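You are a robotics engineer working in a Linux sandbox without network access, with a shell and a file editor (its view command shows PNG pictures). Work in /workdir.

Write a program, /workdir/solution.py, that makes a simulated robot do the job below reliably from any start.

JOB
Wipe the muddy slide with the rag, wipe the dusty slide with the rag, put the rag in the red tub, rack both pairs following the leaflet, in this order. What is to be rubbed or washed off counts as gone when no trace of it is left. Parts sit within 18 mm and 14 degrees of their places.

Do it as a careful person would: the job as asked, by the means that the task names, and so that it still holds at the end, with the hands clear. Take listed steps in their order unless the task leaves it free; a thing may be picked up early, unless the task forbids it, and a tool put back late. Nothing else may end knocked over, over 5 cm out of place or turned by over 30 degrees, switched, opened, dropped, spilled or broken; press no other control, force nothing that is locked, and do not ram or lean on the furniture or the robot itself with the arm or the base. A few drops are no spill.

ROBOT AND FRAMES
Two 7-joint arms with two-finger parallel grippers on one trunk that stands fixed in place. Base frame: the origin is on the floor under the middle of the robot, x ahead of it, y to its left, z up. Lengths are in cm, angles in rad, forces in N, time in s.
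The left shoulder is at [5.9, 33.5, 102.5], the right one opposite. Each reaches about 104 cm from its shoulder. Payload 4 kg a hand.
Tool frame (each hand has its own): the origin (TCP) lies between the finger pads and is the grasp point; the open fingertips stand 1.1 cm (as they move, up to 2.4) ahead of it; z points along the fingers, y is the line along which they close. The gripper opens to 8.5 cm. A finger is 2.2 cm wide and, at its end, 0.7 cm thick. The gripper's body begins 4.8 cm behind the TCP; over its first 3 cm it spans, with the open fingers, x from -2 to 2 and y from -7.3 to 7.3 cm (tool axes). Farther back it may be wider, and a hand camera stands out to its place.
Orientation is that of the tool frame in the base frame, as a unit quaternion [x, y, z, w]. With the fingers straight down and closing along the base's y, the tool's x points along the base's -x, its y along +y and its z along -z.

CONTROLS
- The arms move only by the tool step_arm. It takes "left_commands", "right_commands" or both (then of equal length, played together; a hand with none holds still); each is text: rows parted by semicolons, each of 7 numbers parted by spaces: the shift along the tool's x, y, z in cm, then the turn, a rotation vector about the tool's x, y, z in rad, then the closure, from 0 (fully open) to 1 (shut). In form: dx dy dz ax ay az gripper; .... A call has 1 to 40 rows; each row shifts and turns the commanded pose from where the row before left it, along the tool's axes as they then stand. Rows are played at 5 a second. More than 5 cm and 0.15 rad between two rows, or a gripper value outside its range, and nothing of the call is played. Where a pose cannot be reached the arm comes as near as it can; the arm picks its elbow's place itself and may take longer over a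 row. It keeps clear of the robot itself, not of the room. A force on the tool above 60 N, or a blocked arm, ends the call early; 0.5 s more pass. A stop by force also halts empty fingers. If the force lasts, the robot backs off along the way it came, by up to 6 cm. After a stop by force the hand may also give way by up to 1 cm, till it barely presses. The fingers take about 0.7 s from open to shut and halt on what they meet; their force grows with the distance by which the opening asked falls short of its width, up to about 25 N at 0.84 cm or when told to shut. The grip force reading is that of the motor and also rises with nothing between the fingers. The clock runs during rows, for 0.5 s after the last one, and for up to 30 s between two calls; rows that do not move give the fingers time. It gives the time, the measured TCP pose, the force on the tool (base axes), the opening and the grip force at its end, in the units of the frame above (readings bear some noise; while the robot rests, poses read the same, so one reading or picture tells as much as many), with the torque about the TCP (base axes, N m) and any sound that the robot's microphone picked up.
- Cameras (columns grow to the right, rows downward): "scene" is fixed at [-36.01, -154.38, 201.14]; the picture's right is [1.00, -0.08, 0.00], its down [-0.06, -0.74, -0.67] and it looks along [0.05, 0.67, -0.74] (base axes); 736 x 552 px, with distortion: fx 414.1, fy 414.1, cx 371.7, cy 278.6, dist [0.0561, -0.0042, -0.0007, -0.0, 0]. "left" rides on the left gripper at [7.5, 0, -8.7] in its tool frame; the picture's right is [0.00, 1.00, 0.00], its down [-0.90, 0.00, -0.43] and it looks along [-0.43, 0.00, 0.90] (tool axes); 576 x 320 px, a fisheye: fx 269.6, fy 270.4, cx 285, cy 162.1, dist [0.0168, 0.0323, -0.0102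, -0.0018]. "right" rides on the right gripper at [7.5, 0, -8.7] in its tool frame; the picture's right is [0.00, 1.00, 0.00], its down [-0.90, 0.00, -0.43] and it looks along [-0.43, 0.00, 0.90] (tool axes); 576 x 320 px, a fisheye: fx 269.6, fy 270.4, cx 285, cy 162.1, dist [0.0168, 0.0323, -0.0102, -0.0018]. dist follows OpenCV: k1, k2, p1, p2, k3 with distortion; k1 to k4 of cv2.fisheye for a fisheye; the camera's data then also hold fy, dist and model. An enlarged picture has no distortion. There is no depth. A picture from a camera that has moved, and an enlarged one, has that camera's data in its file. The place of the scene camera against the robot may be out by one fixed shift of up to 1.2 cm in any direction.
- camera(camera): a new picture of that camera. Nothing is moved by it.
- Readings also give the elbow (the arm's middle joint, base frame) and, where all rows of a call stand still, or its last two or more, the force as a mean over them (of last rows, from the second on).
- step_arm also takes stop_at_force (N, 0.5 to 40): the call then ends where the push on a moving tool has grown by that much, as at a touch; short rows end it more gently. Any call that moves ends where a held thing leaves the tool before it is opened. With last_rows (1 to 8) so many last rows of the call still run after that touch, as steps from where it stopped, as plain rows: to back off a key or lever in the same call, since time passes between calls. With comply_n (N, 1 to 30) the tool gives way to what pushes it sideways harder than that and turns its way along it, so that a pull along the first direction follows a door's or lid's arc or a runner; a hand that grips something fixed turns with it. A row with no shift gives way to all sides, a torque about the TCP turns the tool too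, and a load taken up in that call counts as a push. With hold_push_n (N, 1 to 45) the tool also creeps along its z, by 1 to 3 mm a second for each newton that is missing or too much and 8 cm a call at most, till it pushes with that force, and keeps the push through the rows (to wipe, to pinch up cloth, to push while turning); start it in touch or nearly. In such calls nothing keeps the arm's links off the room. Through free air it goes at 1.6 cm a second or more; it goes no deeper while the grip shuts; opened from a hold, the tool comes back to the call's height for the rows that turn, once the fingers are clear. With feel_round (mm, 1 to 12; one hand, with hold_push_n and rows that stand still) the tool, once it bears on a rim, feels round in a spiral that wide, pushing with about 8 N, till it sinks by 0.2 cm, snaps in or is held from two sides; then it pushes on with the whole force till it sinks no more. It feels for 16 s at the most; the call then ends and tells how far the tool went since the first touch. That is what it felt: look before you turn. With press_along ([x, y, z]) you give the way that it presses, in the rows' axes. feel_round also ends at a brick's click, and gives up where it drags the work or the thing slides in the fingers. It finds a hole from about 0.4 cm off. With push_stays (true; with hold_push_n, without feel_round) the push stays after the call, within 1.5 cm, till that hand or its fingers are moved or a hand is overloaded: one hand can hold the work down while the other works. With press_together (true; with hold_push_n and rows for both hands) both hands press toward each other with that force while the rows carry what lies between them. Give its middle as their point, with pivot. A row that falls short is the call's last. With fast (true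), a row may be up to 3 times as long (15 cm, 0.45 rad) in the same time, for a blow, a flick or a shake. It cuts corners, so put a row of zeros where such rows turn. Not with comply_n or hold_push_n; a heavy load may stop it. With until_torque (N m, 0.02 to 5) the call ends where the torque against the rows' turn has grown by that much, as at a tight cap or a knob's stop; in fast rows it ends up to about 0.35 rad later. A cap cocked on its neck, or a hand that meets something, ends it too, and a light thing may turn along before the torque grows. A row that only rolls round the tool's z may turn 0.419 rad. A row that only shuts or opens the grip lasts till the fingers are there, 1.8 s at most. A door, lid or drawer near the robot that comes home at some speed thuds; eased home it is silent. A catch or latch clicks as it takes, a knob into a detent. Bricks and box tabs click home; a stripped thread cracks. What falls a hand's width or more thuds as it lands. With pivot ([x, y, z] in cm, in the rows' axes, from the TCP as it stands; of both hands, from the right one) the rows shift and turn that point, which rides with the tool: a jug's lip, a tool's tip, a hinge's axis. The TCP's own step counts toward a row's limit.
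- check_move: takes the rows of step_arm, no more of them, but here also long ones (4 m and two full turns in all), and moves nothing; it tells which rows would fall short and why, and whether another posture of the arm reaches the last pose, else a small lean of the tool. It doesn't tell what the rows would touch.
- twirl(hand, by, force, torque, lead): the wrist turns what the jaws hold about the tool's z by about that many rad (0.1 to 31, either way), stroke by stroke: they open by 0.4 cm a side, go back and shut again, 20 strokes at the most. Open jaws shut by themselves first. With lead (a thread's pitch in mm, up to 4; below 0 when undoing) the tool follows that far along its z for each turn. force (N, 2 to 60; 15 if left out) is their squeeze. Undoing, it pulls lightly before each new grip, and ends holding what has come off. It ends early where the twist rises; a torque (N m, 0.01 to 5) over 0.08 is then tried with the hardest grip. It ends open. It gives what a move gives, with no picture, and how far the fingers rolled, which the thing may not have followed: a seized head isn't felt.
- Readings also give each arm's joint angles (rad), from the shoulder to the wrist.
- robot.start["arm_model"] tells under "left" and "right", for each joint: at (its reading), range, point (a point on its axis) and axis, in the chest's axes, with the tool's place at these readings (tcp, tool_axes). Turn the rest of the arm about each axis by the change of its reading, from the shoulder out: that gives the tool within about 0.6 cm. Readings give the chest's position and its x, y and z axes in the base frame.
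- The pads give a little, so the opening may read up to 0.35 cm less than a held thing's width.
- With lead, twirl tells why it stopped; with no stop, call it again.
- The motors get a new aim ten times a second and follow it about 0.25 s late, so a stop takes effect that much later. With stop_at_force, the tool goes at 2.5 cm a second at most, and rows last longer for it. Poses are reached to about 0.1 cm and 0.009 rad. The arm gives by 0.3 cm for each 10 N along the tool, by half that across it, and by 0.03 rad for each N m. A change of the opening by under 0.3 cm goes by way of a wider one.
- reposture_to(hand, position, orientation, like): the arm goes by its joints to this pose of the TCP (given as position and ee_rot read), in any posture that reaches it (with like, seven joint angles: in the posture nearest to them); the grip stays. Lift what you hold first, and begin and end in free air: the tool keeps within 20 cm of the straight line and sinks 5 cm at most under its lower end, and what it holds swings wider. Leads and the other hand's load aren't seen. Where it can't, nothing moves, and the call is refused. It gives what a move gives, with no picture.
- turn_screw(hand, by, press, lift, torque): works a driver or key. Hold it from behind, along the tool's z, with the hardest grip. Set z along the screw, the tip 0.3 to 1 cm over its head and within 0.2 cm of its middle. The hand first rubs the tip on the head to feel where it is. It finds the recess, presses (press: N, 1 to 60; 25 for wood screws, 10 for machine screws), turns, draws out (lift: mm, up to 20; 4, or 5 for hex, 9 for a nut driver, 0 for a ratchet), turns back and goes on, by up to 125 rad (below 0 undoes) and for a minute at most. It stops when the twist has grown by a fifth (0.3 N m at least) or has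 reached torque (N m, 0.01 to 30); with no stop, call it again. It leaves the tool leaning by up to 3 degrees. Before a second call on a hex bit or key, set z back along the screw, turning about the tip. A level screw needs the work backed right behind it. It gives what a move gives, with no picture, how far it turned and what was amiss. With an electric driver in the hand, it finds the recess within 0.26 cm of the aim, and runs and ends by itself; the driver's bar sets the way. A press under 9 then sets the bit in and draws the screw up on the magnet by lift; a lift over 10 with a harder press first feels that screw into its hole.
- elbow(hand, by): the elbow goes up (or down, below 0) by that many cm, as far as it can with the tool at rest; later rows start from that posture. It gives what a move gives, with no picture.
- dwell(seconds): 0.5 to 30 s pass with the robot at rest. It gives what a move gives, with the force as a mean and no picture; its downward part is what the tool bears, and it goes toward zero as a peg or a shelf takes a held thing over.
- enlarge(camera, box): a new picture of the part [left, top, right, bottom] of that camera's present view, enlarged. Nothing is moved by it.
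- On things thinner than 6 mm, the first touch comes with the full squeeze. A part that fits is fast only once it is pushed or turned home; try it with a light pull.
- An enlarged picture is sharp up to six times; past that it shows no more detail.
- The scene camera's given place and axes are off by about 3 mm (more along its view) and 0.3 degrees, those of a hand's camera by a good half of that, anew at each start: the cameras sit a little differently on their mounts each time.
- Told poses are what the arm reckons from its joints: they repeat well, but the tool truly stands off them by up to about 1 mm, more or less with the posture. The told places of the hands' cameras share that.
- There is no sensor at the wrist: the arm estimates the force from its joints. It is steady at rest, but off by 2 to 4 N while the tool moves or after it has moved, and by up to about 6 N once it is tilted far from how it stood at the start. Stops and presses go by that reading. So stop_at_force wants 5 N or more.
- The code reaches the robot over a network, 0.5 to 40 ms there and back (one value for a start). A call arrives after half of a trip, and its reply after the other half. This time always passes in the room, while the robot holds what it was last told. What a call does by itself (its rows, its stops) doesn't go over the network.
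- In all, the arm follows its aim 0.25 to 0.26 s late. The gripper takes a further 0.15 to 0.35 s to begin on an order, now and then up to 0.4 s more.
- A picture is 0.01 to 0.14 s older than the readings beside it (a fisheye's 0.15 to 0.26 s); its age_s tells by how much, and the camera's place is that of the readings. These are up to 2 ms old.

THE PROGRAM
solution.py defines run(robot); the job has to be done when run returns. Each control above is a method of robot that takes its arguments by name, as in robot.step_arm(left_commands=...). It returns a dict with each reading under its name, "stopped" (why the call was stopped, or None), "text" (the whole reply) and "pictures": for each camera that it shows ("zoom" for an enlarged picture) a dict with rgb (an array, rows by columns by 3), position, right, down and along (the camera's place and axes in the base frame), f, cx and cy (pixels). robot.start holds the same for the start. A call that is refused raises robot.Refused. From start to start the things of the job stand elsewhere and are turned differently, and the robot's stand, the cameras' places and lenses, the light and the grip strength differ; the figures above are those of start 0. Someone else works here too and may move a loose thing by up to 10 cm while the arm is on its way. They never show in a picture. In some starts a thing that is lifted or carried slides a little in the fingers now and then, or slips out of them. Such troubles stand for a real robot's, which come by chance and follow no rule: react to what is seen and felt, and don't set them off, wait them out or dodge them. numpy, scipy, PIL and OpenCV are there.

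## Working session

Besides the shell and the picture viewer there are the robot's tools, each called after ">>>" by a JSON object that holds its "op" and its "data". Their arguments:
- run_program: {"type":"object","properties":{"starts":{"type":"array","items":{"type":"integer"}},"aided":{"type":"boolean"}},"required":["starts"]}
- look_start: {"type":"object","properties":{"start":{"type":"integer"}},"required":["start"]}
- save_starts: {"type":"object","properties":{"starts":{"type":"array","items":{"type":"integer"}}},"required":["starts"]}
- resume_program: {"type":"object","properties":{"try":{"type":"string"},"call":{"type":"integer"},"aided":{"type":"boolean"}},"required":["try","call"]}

Start 0 reads:
t: 0.0
left_position: [49.49, 22.39, 104.73]
left_ee_rot: [0.0, 1.0, 0.0, 0.0]
left_force: [0.0, 0.0, 0.0]
left_torque: [0.0, 0.0, 0.0]
left_width: 8.51
left_finger_force: 0.1
left_joint angles: [-0.278, 0.45, -0.805, 1.417, 0.323, 1.408, 2.613]
left_elbow: [22.99, 38.6, 140.61]
right_position: [44.09, -13.14, 104.55]
right_ee_rot: [-0.001, 1.0, 0.0, 0.0]
right_force: [0.0, 0.0, 0.0]
right_torque: [0.0, 0.0, 0.0]
right_width: 8.51
right_finger_force: 0.0
right_joint angles: [0.014, 0.372, -0.67, 1.487, 0.232, 1.363, 2.443]
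right_elbow: [20.9, -33.51, 141.81]
chest position: [0.0, 0.01, 102.49]
chest axes: [[1.0, 0.0004, 0.0], [-0.0004, 1.0, 0.0], [0.0, 0.0, 1.0]]
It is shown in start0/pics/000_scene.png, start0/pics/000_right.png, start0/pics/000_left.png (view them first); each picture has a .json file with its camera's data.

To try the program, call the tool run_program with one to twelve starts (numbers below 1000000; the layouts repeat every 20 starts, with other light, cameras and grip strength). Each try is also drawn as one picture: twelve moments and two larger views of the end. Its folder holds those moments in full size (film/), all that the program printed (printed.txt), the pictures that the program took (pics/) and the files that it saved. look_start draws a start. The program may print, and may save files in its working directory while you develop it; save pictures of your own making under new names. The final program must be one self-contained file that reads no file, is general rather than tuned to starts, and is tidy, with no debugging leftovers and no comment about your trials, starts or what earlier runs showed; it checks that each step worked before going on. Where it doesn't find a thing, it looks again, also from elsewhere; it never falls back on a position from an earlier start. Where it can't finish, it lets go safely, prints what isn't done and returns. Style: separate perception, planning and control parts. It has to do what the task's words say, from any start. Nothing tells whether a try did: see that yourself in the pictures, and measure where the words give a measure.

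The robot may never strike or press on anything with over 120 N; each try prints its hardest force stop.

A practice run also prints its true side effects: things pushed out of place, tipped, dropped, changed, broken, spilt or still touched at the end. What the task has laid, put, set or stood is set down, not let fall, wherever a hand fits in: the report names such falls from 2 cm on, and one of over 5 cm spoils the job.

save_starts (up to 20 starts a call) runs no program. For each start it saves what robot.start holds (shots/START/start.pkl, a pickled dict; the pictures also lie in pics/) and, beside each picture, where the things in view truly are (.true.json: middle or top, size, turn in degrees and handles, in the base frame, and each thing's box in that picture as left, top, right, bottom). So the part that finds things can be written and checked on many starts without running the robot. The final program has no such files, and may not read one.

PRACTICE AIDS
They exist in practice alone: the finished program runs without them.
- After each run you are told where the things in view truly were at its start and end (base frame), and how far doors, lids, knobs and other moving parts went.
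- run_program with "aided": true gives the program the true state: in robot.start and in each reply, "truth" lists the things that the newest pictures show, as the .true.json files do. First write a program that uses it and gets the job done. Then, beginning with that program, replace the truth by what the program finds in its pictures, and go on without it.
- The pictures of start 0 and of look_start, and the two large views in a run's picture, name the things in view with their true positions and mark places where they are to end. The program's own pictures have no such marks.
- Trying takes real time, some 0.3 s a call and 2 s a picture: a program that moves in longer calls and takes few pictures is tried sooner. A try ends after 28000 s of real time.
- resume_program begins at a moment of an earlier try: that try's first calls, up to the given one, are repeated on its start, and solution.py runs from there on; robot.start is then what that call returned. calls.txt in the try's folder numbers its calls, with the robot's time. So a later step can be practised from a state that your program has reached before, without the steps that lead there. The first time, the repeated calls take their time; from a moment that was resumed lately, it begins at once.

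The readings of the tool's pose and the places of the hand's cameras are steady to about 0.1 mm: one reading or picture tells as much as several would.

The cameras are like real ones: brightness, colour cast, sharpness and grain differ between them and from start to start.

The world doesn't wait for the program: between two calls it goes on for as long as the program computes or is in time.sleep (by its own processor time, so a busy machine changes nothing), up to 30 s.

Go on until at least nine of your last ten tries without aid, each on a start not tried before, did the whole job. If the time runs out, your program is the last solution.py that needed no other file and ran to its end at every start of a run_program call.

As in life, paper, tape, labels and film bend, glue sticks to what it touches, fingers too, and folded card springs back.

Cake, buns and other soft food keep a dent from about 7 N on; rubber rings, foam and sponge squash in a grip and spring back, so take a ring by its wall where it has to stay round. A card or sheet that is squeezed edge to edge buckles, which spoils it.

```bash
cd /workdir; ls -laR . | head -50; cat start0/pics/*.json
```

```text
.:
total 16
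drwxr-xr-x  4 agent agent 4096 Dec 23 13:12 .
drwxr-xr-x 22 root  root  4096 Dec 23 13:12 ..
drwxr-xr-x  2 agent agent 4096 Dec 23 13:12 pics
drwxr-xr-x  3 agent agent 4096 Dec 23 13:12 start0

./pics:
total 8
drwxr-xr-x 2 agent agent 4096 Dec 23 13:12 .
drwxr-xr-x 4 agent agent 4096 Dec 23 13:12 ..

./start0:
total 12
drwxr-xr-x 3 agent agent 4096 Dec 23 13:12 .
drwxr-xr-x 4 agent agent 4096 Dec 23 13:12 ..
drwxr-xr-x 2 agent agent 4096 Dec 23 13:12 pics

./start0/pics:
total 1280
drwxr-xr-x 2 agent agent   4096 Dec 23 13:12 .
drwxr-xr-x 3 agent agent   4096 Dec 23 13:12 ..
-rw-r--r-- 1 agent agent    270 Jan  1  1970 000_left.json
-rw-r--r-- 1 agent agent 284692 Jan  1  1970 000_left.png
-rw-r--r-- 1 agent agent    268 Jan  1  1970 000_right.json
-rw-r--r-- 1 agent agent 296461 Jan  1  1970 000_right.png
-rw-r--r-- 1 agent agent    274 Jan  1  1970 000_scene.json
-rw-r--r-- 1 agent agent 702866 Jan  1  1970 000_scene.png
{"position": [41.99, 22.42, 113.56], "right": [-0.001, 1.0, -0.0004], "down": [0.9022, 0.0011, 0.4314], "along": [0.4314, 0.0001, -0.9022], "f": 269.6, "cx": 285.0, "cy": 162.1, "fy": 270.4, "dist": [0.0168, 0.0323, -0.0102, -0.0018], "model": "fisheye", "age_s": 0.172}{"position": [36.62, -13.1, 113.39], "right": [-0.0014, 1.0, -0.0], "down": [0.9022, 0.0013, 0.4314], "along": [0.4314, 0.0006, -0.9022], "f": 269.6, "cx": 285.0, "cy": 162.1, "fy": 270.4, "dist": [0.0168, 0.0323, -0.0102, -0.0018], "model": "fisheye", "age_s": 0.248}{"position": [-36.01, -154.38, 201.14], "right": [0.997, -0.0776, 0.0], "down": [-0.0577, -0.7404, -0.6697], "along": [0.052, 0.6676, -0.7427], "f": 414.1, "cx": 371.7, "cy": 278.6, "fy": 414.1, "dist": [0.0561, -0.0042, -0.0007, -0.0, 0], "model": "radial", "age_s": 0.096}
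```

View /workdir/start0/pics/000_scene.png

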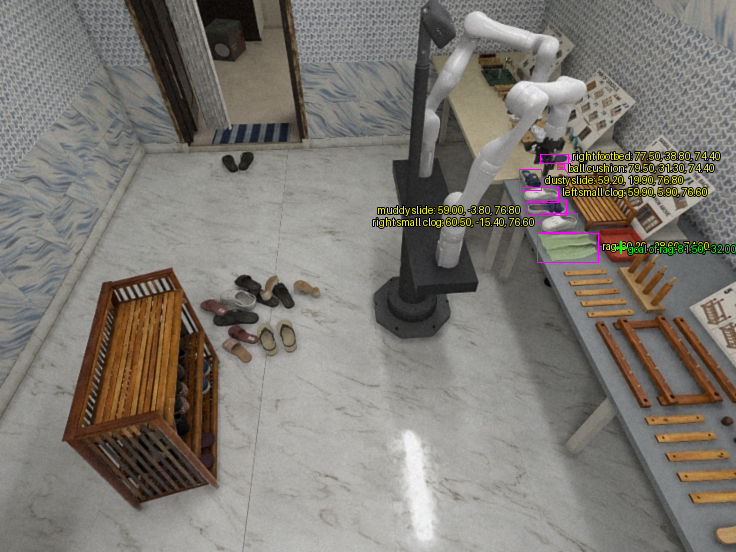

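View /workdir/start0/pics/000_right.png

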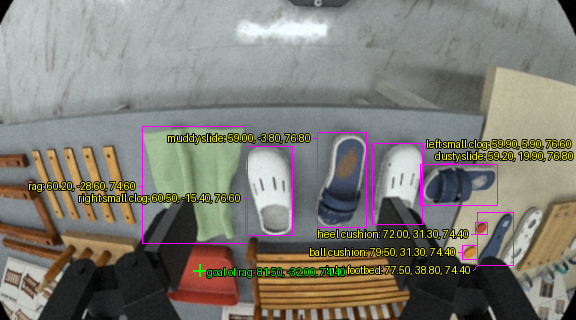

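View /workdir/start0/pics/000_left.png

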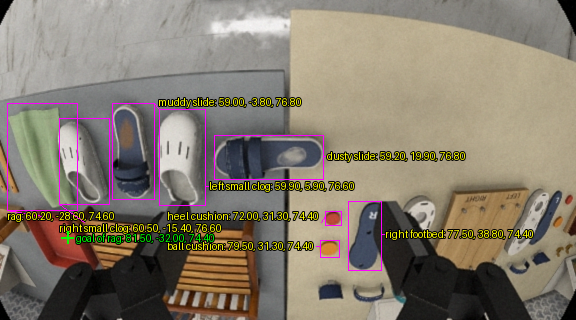

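>>> {"op": "save_starts", "data": {"starts": [0,1,2,3,4,5,6,7,8,9,10,11,12,13,14,15,16,17,18,19]}}

```text
shots/0: start.pkl, pics/000_scene.true.json, pics/000_right.true.json, pics/000_left.true.json
shots/1: start.pkl, pics/000_scene.true.json, pics/000_right.true.json, pics/000_left.true.json
shots/2: start.pkl, pics/000_scene.true.json, pics/000_right.true.json, pics/000_left.true.json
shots/3: start.pkl, pics/000_scene.true.json, pics/000_right.true.json, pics/000_left.true.json
shots/4: start.pkl, pics/000_scene.true.json, pics/000_right.true.json, pics/000_left.true.json
shots/5: start.pkl, pics/000_scene.true.json, pics/000_right.true.json, pics/000_left.true.json
shots/6: start.pkl, pics/000_scene.true.json, pics/000_right.true.json, pics/000_left.true.json
shots/7: start.pkl, pics/000_scene.true.json, pics/000_right.true.json, pics/000_left.true.json
shots/8: start.pkl, pics/000_scene.true.json, pics/000_right.true.json, pics/000_left.true.json
shots/9: start.pkl, pics/000_scene.true.json, pics/000_right.true.json, pics/000_left.true.json
shots/10: start.pkl, pics/000_scene.true.json, pics/000_right.true.json, pics/000_left.true.json
shots/11: start.pkl, pics/000_scene.true.json, pics/000_right.true.json, pics/000_left.true.json
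shots/12: start.pkl, pics/000_scene.true.json, pics/000_right.true.json, pics/000_left.true.json
shots/13: start.pkl, pics/000_scene.true.json, pics/000_right.true.json, pics/000_left.true.json
shots/14: start.pkl, pics/000_scene.true.json, pics/000_right.true.json, pics/000_left.true.json
shots/15: start.pkl, pics/000_scene.true.json, pics/000_right.true.json, pics/000_left.true.json
shots/16: start.pkl, pics/000_scene.true.json, pics/000_right.true.json, pics/000_left.true.json
shots/17: start.pkl, pics/000_scene.true.json, pics/000_right.true.json, pics/000_left.true.json
shots/18: start.pkl, pics/000_scene.true.json, pics/000_right.true.json, pics/000_left.true.json
shots/19: start.pkl, pics/000_scene.true.json, pics/000_right.true.json, pics/000_left.true.json
```

```bash
cd /workdir; ls -R shots | head -30; cat shots/0/pics/*true.json; nproc; free -g; python -c "import cv2,scipy,numpy,sys;print(cv2.__version__,scipy.__version__,numpy.__version__,sys.version)"; pip list 2>/dev/null
```

```text
shots:
0
1
10
11
12
13
14
15
16
17
18
19
2
3
4
5
6
7
8
9

shots/0:
pics
start.pkl

shots/0/pics:
000_left.json
000_left.png
000_left.true.json
{"time_s": 0.0, "things": [{"name": "rag", "centre": [60.2, -28.6, 74.6], "corners": [[49.7, -19.5, 74.1], [50.0, -37.3, 74.1], [70.9, -33.2, 74.1], [70.0, -22.7, 75.2]], "top_z": 76.4, "own_corners": [[49.7, -19.5, 74.1], [50.0, -37.3, 74.1], [70.9, -33.2, 74.1], [70.1, -23.1, 74.1]], "lies_open": 0.74, "box": [7, 103, 77, 210]}, {"name": "muddy slide", "centre": [59.0, -3.8, 76.8], "size": [17.2, 6.6, 5.6], "yaw": -6.0, "tilt": 0, "foot_top_z": [74.0, 79.6], "box": [112, 103, 154, 199]}, {"name": "dusty slide", "centre": [59.2, 19.9, 76.8], "size": [17.2, 6.6, 5.6], "yaw": -86.0, "tilt": 0, "foot_top_z": [74.0, 79.6], "box": [214, 135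, 323, 179]}, {"name": "tub", "top": [81.5, -32.0, 74.4], "size": [16.4, 15.4], "yaw": -90.0}, {"name": "left small clog", "centre": [59.9, 5.9, 76.6], "size": [16.1, 6.5, 5.1], "yaw": 177.0, "tilt": 0, "foot_top_z": [74.0, 79.1], "box": [159, 109, 205, 205]}, {"name": "right small clog", "centre": [60.5, -15.4, 76.6], "size": [16.1, 6.5, 5.1], "yaw": -174.0, "tilt": 0, "foot_top_z": [74.0, 79.1], "box": [59, 118, 109, 204]}, {"name": "heel cushion", "centre": [72.0, 31.3, 74.4], "size": [2.8, 2.8, 0.9], "yaw": 90.0, "tilt": 0, "foot_top_z": [74.0, 74.9], "box": [325, 211, 341, 225]}, {"name": "ball cushion", "centre": [79.5, 31.3, 74.4], "size": [3.6, 3.6, 0.9], "yaw": 90.0, "tilt": 0, "foot_top_z": [74.0, 74.9], "box": [320, 240, 339, 257]}, {"name": "right footbed", "centre": [77.5, 38.8, 74.4], "size": [17.4, 6.2, 0.8], "yaw": 0.0, "tilt": 0, "foot_top_z": [74.0, 74.8], "box": [348, 201, 381, 270]}]}{"time_s": 0.0, "things": [{"name": "rag", "centre": [60.2, -28.6, 74.6], "corners": [[49.7, -19.5, 74.1], [50.0, -37.3, 74.1], [70.9, -33.2, 74.1], [70.0, -22.7, 75.2]], "top_z": 76.4, "own_corners": [[49.7, -19.5, 74.1], [50.0, -37.3, 74.1], [70.9, -33.2, 74.1], [70.1, -23.1, 74.1]], "lies_open": 0.74, "box": [142, 126, 245, 243]}, {"name": "muddy slide", "centre": [59.0, -3.8, 76.8], "size": [17.2, 6.6, 5.6], "yaw": -6.0, "tilt": 0, "foot_top_z": [74.0, 79.6], "box": [317, 132, 366, 227]}, {"name": "dusty slide", "centre": [59.2, 19.9, 76.8], "size": [17.2, 6.6, 5.6], "yaw": -86.0, "tilt": 0, "foot_top_z": [74.0, 79.6], "box": [420, 164, 497, 205]}, {"name": "tub", "top": [81.5, -32.0, 74.4], "size": [16.4, 15.4], "yaw": -90.0}, {"name": "left small clog", "centre": [59.9, 5.9, 76.6], "size": [16.1, 6.5, 5.1], "yaw": 177.0, "tilt": 0, "foot_top_z": [74.0, 79.1], "box":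 [372, 143, 422, 224]}, {"name": "right small clog", "centre": [60.5, -15.4, 76.6], "size": [16.1, 6.5, 5.1], "yaw": -174.0, "tilt": 0, "foot_top_z": [74.0, 79.1], "box": [247, 146, 292, 235]}, {"name": "heel cushion", "centre": [72.0, 31.3, 74.4], "size": [2.8, 2.8, 0.9], "yaw": 90.0, "tilt": 0, "foot_top_z": [74.0, 74.9], "box": [475, 222, 487, 234]}, {"name": "ball cushion", "centre": [79.5, 31.3, 74.4], "size": [3.6, 3.6, 0.9], "yaw": 90.0, "tilt": 0, "foot_top_z": [74.0, 74.9], "box": [462, 245, 477, 259]}, {"name": "right footbed", "centre": [77.5, 38.8, 74.4], "size": [17.4, 6.2, 0.8], "yaw": 0.0, "tilt": 0, "foot_top_z": [74.0, 74.8], "box": [477, 212, 513, 265]}]}{"time_s": 0.0, "things": [{"name": "rag", "centre": [60.2, -28.6, 74.6], "corners": [[49.7, -19.5, 74.1], [50.0, -37.3, 74.1], [70.9, -33.2, 74.1], [70.0, -22.7, 75.2]], "top_z": 76.4, "own_corners": [[49.7, -19.5, 74.1], [50.0, -37.3, 74.1], [70.9, -33.2, 74.1], [70.1, -23.1, 74.1]], "lies_open": 0.74, "box": [537, 233, 598, 262]}, {"name": "muddy slide", "centre": [59.0, -3.8, 76.8], "size": [17.2, 6.6, 5.6], "yaw": -6.0, "tilt": 0, "foot_top_z": [74.0, 79.6], "box": [527, 200, 566, 215]}, {"name": "dusty slide", "centre": [59.2, 19.9, 76.8], "size": [17.2, 6.6, 5.6], "yaw": -86.0, "tilt": 0, "foot_top_z": [74.0, 79.6], "box": [519, 169, 541, 190]}, {"name": "tub", "top": [81.5, -32.0, 74.4], "size": [16.4, 15.4], "yaw": -90.0}, {"name": "left small clog", "centre": [59.9, 5.9, 76.6], "size": [16.1, 6.5, 5.1], "yaw": 177.0, "tilt": 0, "foot_top_z": [74.0, 79.1], "box": [523, 187, 558, 202]}, {"name": "right small clog", "centre": [60.5, -15.4, 76.6], "size": [16.1, 6.5, 5.1], "yaw": -174.0, "tilt": 0, "foot_top_z": [74.0, 79.1], "box": [541, 213, 577, 232]}, {"name": "heel cushion", "centre": [72.0,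 31.3, 74.4], "size": [2.8, 2.8, 0.9], "yaw": 90.0, "tilt": 0, "foot_top_z": [74.0, 74.9]}, {"name": "ball cushion", "centre": [79.5, 31.3, 74.4], "size": [3.6, 3.6, 0.9], "yaw": 90.0, "tilt": 0, "foot_top_z": [74.0, 74.9], "box": [557, 164, 564, 169]}, {"name": "right footbed", "centre": [77.5, 38.8, 74.4], "size": [17.4, 6.2, 0.8], "yaw": 0.0, "tilt": 0, "foot_top_z": [74.0, 74.8], "box": [540, 154, 568, 163]}]}2
               total        used        free      shared  buff/cache   available
Mem:               3           0           3           0           0           3
Swap:              0           0           0
4.12.0 1.16.1 2.3.5 3.13.15 (main, Aug  5 2026, 12:25:43) [GCC 15.3.0]
```

```bash
cd /workdir; cat > dump.py <<'E'
import pickle,json,numpy as np
from PIL import Image
s=pickle.load(open('shots/0/start.pkl','rb'))
for k,v in s.items():
    if k!='pictures': print(k,':',v)
print({k:{a:(b.shape if hasattr(b,'shape') else b) for a,b in v.items()} for k,v in s['pictures'].items()})
for i in range(20):
    s=pickle.load(open(f'shots/{i}/start.pkl','rb'))
    th={}
    for c in ['scene','left','right']:
        for t in json.load(open(f'shots/{i}/pics/000_{c}.true.json'))['things']: th[t['name']]=t
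    print(i,s['left_position'],s['right_position'],s['pictures']['scene']['position'], s['chest position'])
    for n,t in th.items(): print('    ',n,t.get('centre',t.get('top')),t.get('size'),t.get('yaw'),t.get('corners',''),t.get('lies_open',''),t.get('top_z',''))
for c in ['left','right']:
  for h in range(2):
    ims=[pickle.load(open(f'shots/{i}/start.pkl','rb'))['pictures'][c]['rgb'] for i in range(h*10,h*10+10)]
    ims+= [ims[0]*0]*2
    Image.fromarray(np.vstack([np.hstack(ims[r*3:r*3+3]) for r in range(4)])).save(f'pics/m_{c}{h}.png')
for h in range(4):
    ims=[pickle.load(open(f'shots/{i}/start.pkl','rb'))['pictures']['scene']['rgb'] for i in range(h*5,h*5+5)]
    ims+= [ims[0]*0]
    Image.fromarray(np.vstack([np.hstack(ims[r*2:r*2+2]) for r in range(3)])).save(f'pics/m_scene{h}.png')
E
python dump.py
```

```text
stopped : None
text : t: 0.0
left_position: [49.49, 22.39, 104.73]
left_ee_rot: [0.0, 1.0, 0.0, 0.0]
left_force: [0.0, 0.0, 0.0]
left_torque: [0.0, 0.0, 0.0]
left_width: 8.51
left_finger_force: 0.1
left_joint angles: [-0.278, 0.45, -0.805, 1.417, 0.323, 1.408, 2.613]
left_elbow: [22.99, 38.6, 140.61]
right_position: [44.09, -13.14, 104.55]
right_ee_rot: [-0.001, 1.0, 0.0, 0.0]
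right_force: [0.0, 0.0, 0.0]
right_torque: [0.0, 0.0, 0.0]
right_width: 8.51
right_finger_force: 0.0
right_joint angles: [0.014, 0.372, -0.67, 1.487, 0.232, 1.363, 2.443]
right_elbow: [20.9, -33.51, 141.81]
chest position: [0.0, 0.01, 102.49]
chest axes: [[1.0, 0.0004, 0.0], [-0.0004, 1.0, 0.0], [0.0, 0.0, 1.0]]
t : 0.0
left_position : [49.49, 22.39, 104.73]
left_ee_rot : [0.0, 1.0, 0.0, 0.0]
left_force : [0.0, 0.0, 0.0]
left_torque : [0.0, 0.0, 0.0]
left_width : 8.51
left_finger_force : 0.1
left_joint angles : [-0.278, 0.45, -0.805, 1.417, 0.323, 1.408, 2.613]
left_elbow : [22.99, 38.6, 140.61]
right_position : [44.09, -13.14, 104.55]
right_ee_rot : [-0.001, 1.0, 0.0, 0.0]
right_force : [0.0, 0.0, 0.0]
right_torque : [0.0, 0.0, 0.0]
right_width : 8.51
right_finger_force : 0.0
right_joint angles : [0.014, 0.372, -0.67, 1.487, 0.232, 1.363, 2.443]
right_elbow : [20.9, -33.51, 141.81]
chest position : [0.0, 0.01, 102.49]
chest axes : [[1.0, 0.0004, 0.0], [-0.0004, 1.0, 0.0], [0.0, 0.0, 1.0]]
arm_model : {'left': {'at': [-0.27751, 0.45099, -0.80512, 1.41791, 0.32358, 1.40848, 2.61223], 'range': [[-3.05433, 3.05433], [-2.19911, 2.19911], [-3.05433, 3.05433], [0.03491, 2.53073], [-3.05433, 3.05433], [-2.04204, 2.04204], [-3.05433, 3.05433]], 'point': [[6.0, 33.0, -12.84], [5.85, 33.52, 0.0], [14.5, 36.64, 18.94], [23.04, 38.62, 38.07], [40.52, 27.7, 34.91], [49.53, 22.41, 33.2], [49.52, 22.38, 16.45]], 'axis': [[0.0, 0.0, -1.0], [-0.274, 0.9617, 0.0], [0.4191, 0.1194, 0.9], [0.4341, 0.8443, -0.3142], [0.852, -0.4981, -0.1614], [0.5046, 0.8633, -0.0003], [0.0, -0.0003, -1.0]], 'slides': [False, False, False, False, False, False, False], 'tcp': [49.52, 22.38, 2.25], 'tool_axes': [[-1.0, -0.0003, 0.0], [-0.0003, 1.0, -0.0003], [0.0, -0.0003, -1.0]]}, 'right': {'at': [0.01414, 0.37106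, -0.66968, 1.48772, 0.2323, 1.36293, 2.44381], 'range': [[-3.05433, 3.05433], [-2.19911, 2.19911], [-3.05433, 3.05433], [0.03491, 2.53073], [-3.05433, 3.05433], [-2.04204, 2.04204], [-3.05433, 3.05433]], 'point': [[6.0, -33.0, -12.84], [6.01, -33.54, 0.0], [13.64, -34.07, 19.61], [20.89, -33.47, 39.36], [36.14, -19.86, 35.21], [44.07, -13.18, 33.03], [44.06, -13.16, 16.28]], 'axis': [[0.0, 0.0, 1.0], [-0.0141, 0.9999, 0.0], [-0.3625, -0.0051, -0.932], [-0.5895, 0.7758, 0.2251], [-0.7494, -0.6292, 0.2059], [-0.6431, 0.7658, -0.0003], [-0.0005, 0.0, 1.0]], 'slides': [False, False, False, False, False, False, False], 'tcp': [44.07, -13.16, 2.08], 'tool_axes': [[-1.0, -0.0007, -0.0005], [-0.0007, 1.0, 0.0], [0.0005, 0.0, -1.0]]}}
{'scene': {'position': (3,), 'right': (3,), 'down': (3,), 'along': (3,), 'f': 414.1, 'cx': 371.7, 'cy': 278.6, 'fy': 414.1, 'dist': (5,), 'model': 'radial', 'age_s': 0.096, 'rgb': (552, 736, 3)}, 'right': {'position': (3,), 'right': (3,), 'down': (3,), 'along': (3,), 'f': 269.6, 'cx': 285.0, 'cy': 162.1, 'fy': 270.4, 'dist': (4,), 'model': 'fisheye', 'age_s': 0.248, 'rgb': (320, 576, 3)}, 'left': {'position': (3,), 'right': (3,), 'down': (3,), 'along': (3,), 'f': 269.6, 'cx': 285.0, 'cy': 162.1, 'fy': 270.4, 'dist': (4,), 'model': 'fisheye', 'age_s': 0.172, 'rgb': (320, 576, 3)}}
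0 [49.49, 22.39, 104.73] [44.09, -13.14, 104.55] [ -36.01 -154.38  201.14] [0.0, 0.01, 102.49]
     rag [60.2, -28.6, 74.6] None None [[49.7, -19.5, 74.1], [50.0, -37.3, 74.1], [70.9, -33.2, 74.1], [70.0, -22.7, 75.2]] 0.74 76.4
     muddy slide [59.0, -3.8, 76.8] [17.2, 6.6, 5.6] -6.0   
     dusty slide [59.2, 19.9, 76.8] [17.2, 6.6, 5.6] -86.0   
     tub [81.5, -32.0, 74.4] [16.4, 15.4] -90.0   
     left small clog [59.9, 5.9, 76.6] [16.1, 6.5, 5.1] 177.0   
     right small clog [60.5, -15.4, 76.6] [16.1, 6.5, 5.1] -174.0   
     heel cushion [72.0, 31.3, 74.4] [2.8, 2.8, 0.9] 90.0   
     ball cushion [79.5, 31.3, 74.4] [3.6, 3.6, 0.9] 90.0   
     right footbed [77.5, 38.8, 74.4] [17.4, 6.2, 0.8] 0.0   
1 [41.87, 19.14, 109.69] [47.77, -25.87, 105.32] [ -33.09 -187.78  223.87] [0.01, 0.02, 102.48]
     rag [55.2, -28.6, 74.6] None None [[44.7, -19.5, 74.1], [45.0, -37.3, 74.1], [65.9, -33.2, 74.1], [65.0, -22.7, 75.2]] 0.74 76.4
     muddy slide [52.0, -3.3, 76.8] [17.2, 6.6, 5.6] 3.0   
     dusty slide [54.8, 16.8, 76.8] [17.2, 6.6, 5.6] -1.0   
     tub [76.5, -32.0, 74.4] [16.4, 15.4] -90.0   
     left small clog [55.8, 7.1, 76.6] [16.1, 6.5, 5.1] 177.0   
     right small clog [55.5, -14.4, 76.6] [16.1, 6.5, 5.1] 180.0   
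     bamboo slat [55.8, -55.5, 74.4] [2.3, 17.0, 0.9] -90.0   
     bamboo post [72.0, -53.2, 82.9] [2.3, 2.4, 16.4] -90.0   
     red tub [76.5, -32.0, 76.0] [17.0, 16.0, 4.0] -90.0   
     heel cushion [67.0, 31.3, 74.4] [2.8, 2.8, 0.9] 90.0   
2 [39.16, 24.09, 111.8] [44.85, -9.86, 110.3] [ -50.37 -228.32  230.24] [0.01, -0.01, 102.48]
     rag [50.2, -18.6, 74.6] None None [[39.7, -9.5, 74.1], [40.0, -27.3, 74.1], [60.9, -23.2, 74.1], [60.0, -12.7, 75.2]] 0.74 76.4
     muddy slide [49.3, 6.0, 76.8] [17.2, 6.6, 5.6] 3.0   
     dusty slide [47.2, 26.0, 76.8] [17.2, 6.6, 5.6] -2.0   
     tub [71.5, -22.0, 74.4] [16.4, 15.4] -90.0   
     left small clog [48.8, 15.9, 76.6] [16.1, 6.5, 5.1] -179.0   
     right small clog [51.0, -2.6, 76.6] [16.1, 6.5, 5.1] -180.0   
     bamboo slat [50.7, -34.9, 74.4] [2.3, 17.0, 0.9] -90.0   
3 [41.85, 19.05, 112.16] [43.29, -15.39, 110.91] [ 13.83 108.9  162.99] [0.0, 0.02, 102.5]
     rag [55.2, -23.6, 74.6] None None [[44.7, -14.5, 74.1], [45.0, -32.3, 74.1], [65.9, -28.2, 74.1], [65.0, -17.7, 75.2]] 0.74 76.4
     muddy slide [55.7, 1.9, 76.8] [17.2, 6.6, 5.6] -1.0   
     dusty slide [55.1, 21.9, 76.8] [17.2, 6.6, 5.6] 0.0   
     tub [76.5, -27.0, 74.4] [16.4, 15.4] -90.0   
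     left small clog [52.1, 11.8, 76.6] [16.1, 6.5, 5.1] -173.0   
     right small clog [52.6, -8.9, 76.6] [16.1, 6.5, 5.1] -171.0   
4 [38.08, 25.8, 112.03] [43.74, -14.14, 106.85] [-32.26  34.56 232.78] [-0.0, 0.0, 102.49]
     rag [45.2, -23.6, 74.6] None None [[34.7, -14.5, 74.1], [35.0, -32.3, 74.1], [55.9, -28.2, 74.1], [55.0, -17.7, 75.2]] 0.74 76.4
     muddy slide [42.7, 1.6, 76.8] [17.2, 6.6, 5.6] 2.0   
     dusty slide [42.0, 21.6, 76.8] [17.2, 6.6, 5.6] -1.0   
     tub [66.5, -27.0, 74.4] [16.4, 15.4] -90.0   
     left small clog [42.7, 12.3, 76.6] [16.1, 6.5, 5.1] 178.0   
     right small clog [44.1, -8.6, 76.6] [16.1, 6.5, 5.1] -175.0   
     red tub [66.5, -27.0, 76.0] [17.0, 16.0, 4.0] -90.0   
     bamboo sandal stand [66.0, 3.5, 79.0] [37.6, 19.6, 10.0] -90.0   
     bamboo slat [45.6, -39.9, 74.4] [2.3, 17.0, 0.9] -90.0   
     bamboo post [62.0, -42.6, 82.9] [2.3, 2.4, 16.4] -90.0   
     heel cushion [57.0, 36.3, 74.4] [2.8, 2.8, 0.9] 90.0   
5 [45.87, 29.2, 103.38] [50.53, -19.95, 103.95] [ -37.14 -183.01  163.87] [-0.0, -0.0, 102.48]
     rag [45.2, -23.6, 74.6] None None [[34.7, -14.5, 74.1], [35.0, -32.3, 74.1], [55.9, -28.2, 74.1], [55.0, -17.7, 75.2]] 0.74 76.4
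     muddy slide [45.4, 0.1, 76.8] [17.2, 6.6, 5.6] -2.0   
     dusty slide [43.2, 20.9, 76.8] [17.2, 6.6, 5.6] 7.0   
     tub [66.5, -27.0, 74.4] [16.4, 15.4] -90.0   
     left small clog [43.7, 9.9, 76.6] [16.1, 6.5, 5.1] -178.0   
     right small clog [41.6, -9.2, 76.6] [16.1, 6.5, 5.1] -178.0   
     heel cushion [57.0, 36.3, 74.4] [2.8, 2.8, 0.9] 90.0   
     bamboo post [62.0, -48.2, 82.9] [2.3, 2.4, 16.4] -90.0   
     red tub [66.5, -27.0, 76.0] [17.0, 16.0, 4.0] -90.0   
     ball cushion [64.5, 36.3, 74.4] [3.6, 3.6, 0.9] 90.0   
     bamboo slat [45.7, -45.2, 74.4] [2.3, 17.0, 0.9] -90.0   
     right footbed [62.6, 43.8, 74.4] [17.4, 6.2, 0.8] 0.0   
     bamboo sandal stand [66.0, 3.5, 79.0] [37.6, 19.6, 10.0] -90.0   
     right sandal sole [62.5, 53.2, 75.4] [19.4, 8.0, 2.8] 0.0   
6 [49.63, 40.02, 102.15] [37.5, -3.09, 103.37] [ -16.55 -202.11  183.43] [-0.01, -0.01, 102.48]
     rag [45.2, -13.6, 74.6] None None [[34.7, -4.5, 74.1], [35.0, -22.3, 74.1], [55.9, -18.2, 74.1], [55.0, -7.7, 75.2]] 0.74 76.4
     muddy slide [44.6, 11.7, 76.8] [17.2, 6.6, 5.6] -3.0   
     dusty slide [44.2, 31.4, 76.8] [17.2, 6.6, 5.6] -3.0   
     tub [66.5, -17.0, 74.4] [16.4, 15.4] -90.0   
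     left small clog [44.0, 21.5, 76.6] [16.1, 6.5, 5.1] 179.0   
     right small clog [43.2, 1.9, 76.6] [16.1, 6.5, 5.1] -174.0   
     heel cushion [57.0, 46.3, 74.4] [2.8, 2.8, 0.9] 90.0   
     ball cushion [64.5, 46.3, 74.4] [3.6, 3.6, 0.9] 90.0   
     right footbed [62.5, 53.8, 74.4] [17.4, 6.2, 0.8] 0.0   
     heel cup [76.3, 47.8, 76.5] [2.9, 5.2, 5.1] 0.0   
     right sandal sole [62.5, 63.2, 75.4] [19.4, 8.0, 2.8] 0.0   
     bamboo sandal stand [66.0, 13.5, 79.0] [37.6, 19.6, 10.0] -90.0   
     bamboo slat [45.6, -29.9, 74.4] [2.3, 17.0, 0.9] -90.0   
     toe strap [77.9, 57.0, 76.2] [1.6, 7.1, 4.4] 0.0   
     red tub [66.5, -17.0, 76.0] [17.0, 16.0, 4.0] -90.0   
     bamboo post [62.0, -32.6, 82.9] [2.3, 2.4, 16.4] -90.0   
7 [43.7, 32.18, 105.83] [45.42, -7.04, 105.8] [ -13.8  -176.2   167.43] [-0.01, -0.01, 102.48]
     rag [55.2, -18.6, 74.6] None None [[44.7, -9.5, 74.1], [45.0, -27.3, 74.1], [65.9, -23.2, 74.1], [65.0, -12.7, 75.2]] 0.74 76.4
     muddy slide [55.1, 5.6, 76.8] [17.2, 6.6, 5.6] 4.0   
     dusty slide [55.9, 26.5, 76.8] [17.2, 6.6, 5.6] -2.0   
     tub [76.5, -22.0, 74.4] [16.4, 15.4] -90.0   
     left small clog [53.9, 14.8, 76.6] [16.1, 6.5, 5.1] -178.0   
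     right small clog [53.5, -5.4, 76.6] [16.1, 6.5, 5.1] -180.0   
     heel cushion [67.0, 41.3, 74.4] [2.8, 2.8, 0.9] 90.0   
     bamboo slat [55.6, -34.9, 74.4] [2.3, 17.0, 0.9] -90.0   
     ball cushion [74.5, 41.3, 74.4] [3.6, 3.6, 0.9] 90.0   
8 [47.72, 34.9, 103.76] [37.4, -4.23, 108.29] [-12.86 154.45 188.9 ] [-0.03, -0.01, 102.47]
     rag [50.2, -13.6, 74.6] None None [[39.7, -4.5, 74.1], [40.0, -22.3, 74.1], [60.9, -18.2, 74.1], [60.0, -7.7, 75.2]] 0.74 76.4
     muddy slide [49.9, 10.0, 76.8] [17.2, 6.6, 5.6] 0.0   
     dusty slide [42.3, 36.8, 76.8] [17.2, 6.6, 5.6] -21.0   
     tub [71.5, -17.0, 74.4] [16.4, 15.4] -90.0   
     left small clog [50.0, 19.8, 76.6] [16.1, 6.5, 5.1] 179.0   
     right small clog [48.1, 0.5, 76.6] [16.1, 6.5, 5.1] -175.0   
     heel cushion [62.0, 46.3, 74.4] [2.8, 2.8, 0.9] 90.0   
     ball cushion [69.5, 46.3, 74.4] [3.6, 3.6, 0.9] 90.0   
     right footbed [67.6, 53.8, 74.4] [17.4, 6.2, 0.8] 0.0   
     bamboo sandal stand [71.0, 13.5, 79.0] [37.6, 19.6, 10.0] -90.0   
     bamboo slat [50.6, -29.9, 74.4] [2.3, 17.0, 0.9] -90.0   
     heel cup [81.3, 47.8, 76.5] [2.9, 5.2, 5.1] 0.0   
9 [42.22, 46.34, 110.28] [37.39, -3.87, 111.72] [  -3.97 -149.64  187.39] [-0.02, 0.02, 102.47]
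     rag [55.2, -8.6, 74.6] None None [[44.7, 0.5, 74.1], [45.0, -17.3, 74.1], [65.9, -13.2, 74.1], [65.0, -2.7, 75.2]] 0.74 76.4
     muddy slide [53.6, 15.5, 76.8] [17.2, 6.6, 5.6] 0.0   
     dusty slide [55.8, 36.0, 76.8] [17.2, 6.6, 5.6] -5.0   
     tub [76.5, -12.0, 74.4] [16.4, 15.4] -90.0   
     left small clog [51.6, 24.6, 76.6] [16.1, 6.5, 5.1] -177.0   
     right small clog [54.3, 6.5, 76.6] [16.1, 6.5, 5.1] 178.0   
     heel cushion [67.0, 51.3, 74.4] [2.8, 2.8, 0.9] 90.0   
10 [44.2, 31.68, 105.28] [53.62, -8.74, 102.19] [ -61.02 -253.63  166.39] [-0.01, -0.0, 102.48]
     rag [50.2, -13.6, 74.6] None None [[39.7, -4.5, 74.1], [40.0, -22.3, 74.1], [60.9, -18.2, 74.1], [60.0, -7.7, 75.2]] 0.74 76.4
     muddy slide [48.2, 11.5, 76.8] [17.2, 6.6, 5.6] 1.0   
     dusty slide [48.6, 34.3, 76.8] [17.2, 6.6, 5.6] 159.0   
     tub [71.5, -17.0, 74.4] [16.4, 15.4] -90.0   
     left small clog [48.0, 20.9, 76.6] [16.1, 6.5, 5.1] 178.0   
     right small clog [50.7, 2.2, 76.6] [16.1, 6.5, 5.1] -177.0   
     red tub [71.5, -17.0, 76.0] [17.0, 16.0, 4.0] -90.0   
     bamboo post [67.0, -43.8, 82.9] [2.3, 2.4, 16.4] -90.0   
     bamboo slat [50.8, -40.5, 74.4] [2.3, 17.0, 0.9] -90.0   
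     bamboo sandal stand [71.0, 13.5, 79.0] [37.6, 19.6, 10.0] -90.0   
     heel cushion [62.0, 46.3, 74.4] [2.8, 2.8, 0.9] 90.0   
     ball cushion [69.5, 46.3, 74.4] [3.6, 3.6, 0.9] 90.0   
11 [41.19, 20.42, 107.62] [50.95, -18.86, 103.18] [ -23.07 -180.09  174.95] [-0.0, -0.0, 102.48]
     rag [50.2, -28.6, 74.6] None None [[39.7, -19.5, 74.1], [40.0, -37.3, 74.1], [60.9, -33.2, 74.1], [60.0, -22.7, 75.2]] 0.74 76.4
     muddy slide [50.1, -4.1, 76.8] [17.2, 6.6, 5.6] 0.0   
     dusty slide [44.4, 20.0, 76.8] [17.2, 6.6, 5.6] -70.0   
     tub [71.5, -32.0, 74.4] [16.4, 15.4] -90.0   
     left small clog [48.3, 4.8, 76.6] [16.1, 6.5, 5.1] 176.0   
     right small clog [49.5, -14.4, 76.6] [16.1, 6.5, 5.1] -178.0   
     red tub [71.5, -32.0, 76.0] [17.0, 16.0, 4.0] -90.0   
     bamboo sandal stand [71.0, -1.5, 79.0] [37.6, 19.6, 10.0] -90.0   
     bamboo slat [50.7, -50.2, 74.4] [2.3, 17.0, 0.9] -90.0   
     bamboo post [67.0, -53.2, 82.9] [2.3, 2.4, 16.4] -90.0   
     heel cushion [62.0, 31.3, 74.4] [2.8, 2.8, 0.9] 90.0   
     ball cushion [69.5, 31.3, 74.4] [3.6, 3.6, 0.9] 90.0   
12 [45.96, 53.31, 104.51] [37.51, -2.49, 105.29] [-23.83 162.08 189.35] [-0.0, 0.02, 102.49]
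     rag [55.2, -8.6, 74.6] None None [[44.7, 0.5, 74.1], [45.0, -17.3, 74.1], [65.9, -13.2, 74.1], [65.0, -2.7, 75.2]] 0.74 76.4
     muddy slide [54.3, 16.0, 76.8] [17.2, 6.6, 5.6] 3.0   
     dusty slide [49.0, 42.2, 76.8] [17.2, 6.6, 5.6] -29.0   
     tub [76.5, -12.0, 74.4] [16.4, 15.4] -90.0   
     left small clog [54.3, 25.5, 76.6] [16.1, 6.5, 5.1] -178.0   
     right small clog [54.3, 6.5, 76.6] [16.1, 6.5, 5.1] 178.0   
     heel cushion [67.0, 51.3, 74.4] [2.8, 2.8, 0.9] 90.0   
     right footbed [72.6, 58.8, 74.4] [17.4, 6.2, 0.8] 0.0   
     ball cushion [74.5, 51.3, 74.4] [3.6, 3.6, 0.9] 90.0   
     bamboo slat [55.6, -24.9, 74.4] [2.3, 17.0, 0.9] -90.0   
     right sandal sole [72.5, 68.2, 75.4] [19.4, 8.0, 2.8] 0.0   
13 [49.1, 57.74, 106.62] [37.58, -2.53, 104.35] [  -0.96 -135.71  191.91] [-0.01, -0.01, 102.48]
     rag [50.2, -8.6, 74.6] None None [[39.7, 0.5, 74.1], [40.0, -17.3, 74.1], [60.9, -13.2, 74.1], [60.0, -2.7, 75.2]] 0.74 76.4
     muddy slide [50.6, 16.4, 76.8] [17.2, 6.6, 5.6] -1.0   
     dusty slide [47.3, 36.1, 76.8] [17.2, 6.6, 5.6] -6.0   
     tub [71.5, -12.0, 74.4] [16.4, 15.4] -90.0   
     left small clog [49.0, 26.5, 76.6] [16.1, 6.5, 5.1] 178.0   
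     right small clog [51.2, 7.1, 76.6] [16.1, 6.5, 5.1] -179.0   
     heel cushion [62.0, 51.3, 74.4] [2.8, 2.8, 0.9] 90.0   
     right footbed [67.5, 58.8, 74.4] [17.4, 6.2, 0.8] 0.0   
     right sandal sole [67.5, 68.2, 75.4] [19.4, 8.0, 2.8] 0.0   
     ball cushion [69.5, 51.3, 74.4] [3.6, 3.6, 0.9] 90.0   
     bamboo slat [50.7, -30.2, 74.4] [2.3, 17.0, 0.9] -90.0   
     heel cup [81.3, 52.8, 76.5] [2.9, 5.2, 5.1] 0.0   
     bamboo post [67.0, -27.6, 82.9] [2.3, 2.4, 16.4] -90.0   
14 [49.92, 29.82, 108.48] [42.85, -16.52, 107.14] [ -92.76 -290.66  221.4 ] [-0.01, -0.01, 102.46]
     rag [50.2, -23.6, 74.6] None None [[39.7, -14.5, 74.1], [40.0, -32.3, 74.1], [60.9, -28.2, 74.1], [60.0, -17.7, 75.2]] 0.74 76.4
     muddy slide [50.8, 0.8, 76.8] [17.2, 6.6, 5.6] 5.0   
     dusty slide [48.6, 21.4, 76.8] [17.2, 6.6, 5.6] -4.0   
     tub [71.5, -27.0, 74.4] [16.4, 15.4] -90.0   
     left small clog [48.4, 11.4, 76.6] [16.1, 6.5, 5.1] -170.0   
     right small clog [51.5, -10.0, 76.6] [16.1, 6.5, 5.1] -177.0   
     heel cushion [62.0, 36.3, 74.4] [2.8, 2.8, 0.9] 90.0   
     ball cushion [69.5, 36.3, 74.4] [3.6, 3.6, 0.9] 90.0   
     bamboo slat [50.7, -45.2, 74.4] [2.3, 17.0, 0.9] -90.0   
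     right footbed [67.5, 43.8, 74.4] [17.4, 6.2, 0.8] 0.0   
     bamboo post [67.0, -42.6, 82.9] [2.3, 2.4, 16.4] -90.0   
     red tub [71.5, -27.0, 76.0] [17.0, 16.0, 4.0] -90.0   
     right sandal sole [67.5, 53.2, 75.4] [19.4, 8.0, 2.8] 0.0   
15 [38.43, 25.27, 112.36] [44.69, -10.92, 105.09] [ -39.04 -163.85  181.99] [-0.0, -0.01, 102.47]
     rag [55.2, -23.6, 74.6] None None [[44.7, -14.5, 74.1], [45.0, -32.3, 74.1], [65.9, -28.2, 74.1], [65.0, -17.7, 75.2]] 0.74 76.4
     muddy slide [52.9, 0.1, 76.8] [17.2, 6.6, 5.6] -2.0   
     dusty slide [56.7, 27.7, 76.8] [17.2, 6.6, 5.6] -74.0   
     tub [76.5, -27.0, 74.4] [16.4, 15.4] -90.0   
     left small clog [55.9, 12.6, 76.6] [16.1, 6.5, 5.1] -178.0   
     right small clog [51.6, -8.8, 76.6] [16.1, 6.5, 5.1] -178.0   
     bamboo slat [55.7, -39.9, 74.4] [2.3, 17.0, 0.9] -90.0   
16 [42.55, 17.42, 111.58] [44.33, -12.09, 107.55] [ -41.27 -169.49  188.68] [0.01, -0.02, 102.48]
     rag [55.2, -23.6, 74.6] None None [[44.7, -14.5, 74.1], [45.0, -32.3, 74.1], [65.9, -28.2, 74.1], [65.0, -17.7, 75.2]] 0.74 76.4
     muddy slide [53.1, 1.0, 76.8] [17.2, 6.6, 5.6] 8.0   
     dusty slide [53.9, 20.9, 76.8] [17.2, 6.6, 5.6] 6.0   
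     tub [76.5, -27.0, 74.4] [16.4, 15.4] -90.0   
     left small clog [55.7, 11.0, 76.6] [16.1, 6.5, 5.1] -178.0   
     right small clog [52.8, -10.1, 76.6] [16.1, 6.5, 5.1] 177.0   
     bamboo slat [55.6, -39.9, 74.4] [2.3, 17.0, 0.9] -90.0   
17 [45.88, 28.97, 102.02] [52.85, -12.62, 102.02] [-99.05  43.77 215.64] [-0.01, -0.01, 102.48]
     rag [55.2, -18.6, 74.6] None None [[44.7, -9.5, 74.1], [45.0, -27.3, 74.1], [65.9, -23.2, 74.1], [65.0, -12.7, 75.2]] 0.74 76.4
     muddy slide [54.3, 6.5, 76.8] [17.2, 6.6, 5.6] 2.0   
     dusty slide [53.6, 24.4, 76.8] [17.2, 6.6, 5.6] -3.0   
     tub [76.5, -22.0, 74.4] [16.4, 15.4] -90.0   
     left small clog [55.1, 15.3, 76.6] [16.1, 6.5, 5.1] 177.0   
     right small clog [52.3, -4.5, 76.6] [16.1, 6.5, 5.1] -173.0   
     bamboo slat [55.8, -45.5, 74.4] [2.3, 17.0, 0.9] -90.0   
     heel cushion [67.0, 41.3, 74.4] [2.8, 2.8, 0.9] 90.0   
     red tub [76.5, -22.0, 76.0] [17.0, 16.0, 4.0] -90.0   
     bamboo post [72.0, -43.2, 82.9] [2.3, 2.4, 16.4] -90.0   
     bamboo sandal stand [76.0, 8.5, 79.0] [37.6, 19.6, 10.0] -90.0   
     ball cushion [74.5, 41.3, 74.4] [3.6, 3.6, 0.9] 90.0   
     right footbed [72.6, 48.8, 74.4] [17.4, 6.2, 0.8] 0.0   
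18 [50.51, 20.08, 104.86] [52.23, -14.9, 102.75] [ -12.19 -199.97  203.54] [0.0, -0.0, 102.47]
     rag [55.2, -23.6, 74.6] None None [[44.7, -14.5, 74.1], [45.0, -32.3, 74.1], [65.9, -28.2, 74.1], [65.0, -17.7, 75.2]] 0.74 76.4
     muddy slide [54.1, 1.2, 76.8] [17.2, 6.6, 5.6] 3.0   
     dusty slide [55.7, 21.3, 76.8] [17.2, 6.6, 5.6] 15.0   
     tub [76.5, -27.0, 74.4] [16.4, 15.4] -90.0   
     left small clog [54.8, 10.8, 76.6] [16.1, 6.5, 5.1] -179.0   
     right small clog [55.4, -10.5, 76.6] [16.1, 6.5, 5.1] 175.0   
     bamboo slat [55.7, -45.2, 74.4] [2.3, 17.0, 0.9] -90.0   
     heel cushion [67.0, 36.3, 74.4] [2.8, 2.8, 0.9] 90.0   
     red tub [76.5, -27.0, 76.0] [17.0, 16.0, 4.0] -90.0   
     bamboo post [72.0, -48.2, 82.9] [2.3, 2.4, 16.4] -90.0   
     bamboo sandal stand [76.0, 3.5, 79.0] [37.6, 19.6, 10.0] -90.0   
     ball cushion [74.5, 36.3, 74.4] [3.6, 3.6, 0.9] 90.0   
     right footbed [72.6, 43.8, 74.4] [17.4, 6.2, 0.8] 0.0   
19 [47.82, 58.09, 101.76] [37.57, -0.99, 112.31] [ 18.66 111.09 185.78] [0.01, 0.0, 102.48]
     rag [50.2, -8.6, 74.6] None None [[39.7, 0.5, 74.1], [40.0, -17.3, 74.1], [60.9, -13.2, 74.1], [60.0, -2.7, 75.2]] 0.74 76.4
     muddy slide [50.6, 15.6, 76.8] [17.2, 6.6, 5.6] 1.0   
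     dusty slide [48.0, 42.4, 76.8] [17.2, 6.6, 5.6] -134.0   
     tub [71.5, -12.0, 74.4] [16.4, 15.4] -90.0   
     left small clog [51.4, 24.5, 76.6] [16.1, 6.5, 5.1] 179.0   
     right small clog [51.6, 5.5, 76.6] [16.1, 6.5, 5.1] -179.0   
     heel cushion [62.0, 51.3, 74.4] [2.8, 2.8, 0.9] 90.0   
     right footbed [67.6, 58.8, 74.4] [17.4, 6.2, 0.8] 0.0   
     right sandal sole [67.5, 68.2, 75.4] [19.4, 8.0, 2.8] 0.0   
     ball cushion [69.5, 51.3, 74.4] [3.6, 3.6, 0.9] 90.0   
     heel cup [81.3, 52.8, 76.5] [2.9, 5.2, 5.1] 0.0   
     toe strap [82.9, 62.0, 76.2] [1.6, 7.1, 4.4] 0.0   
```

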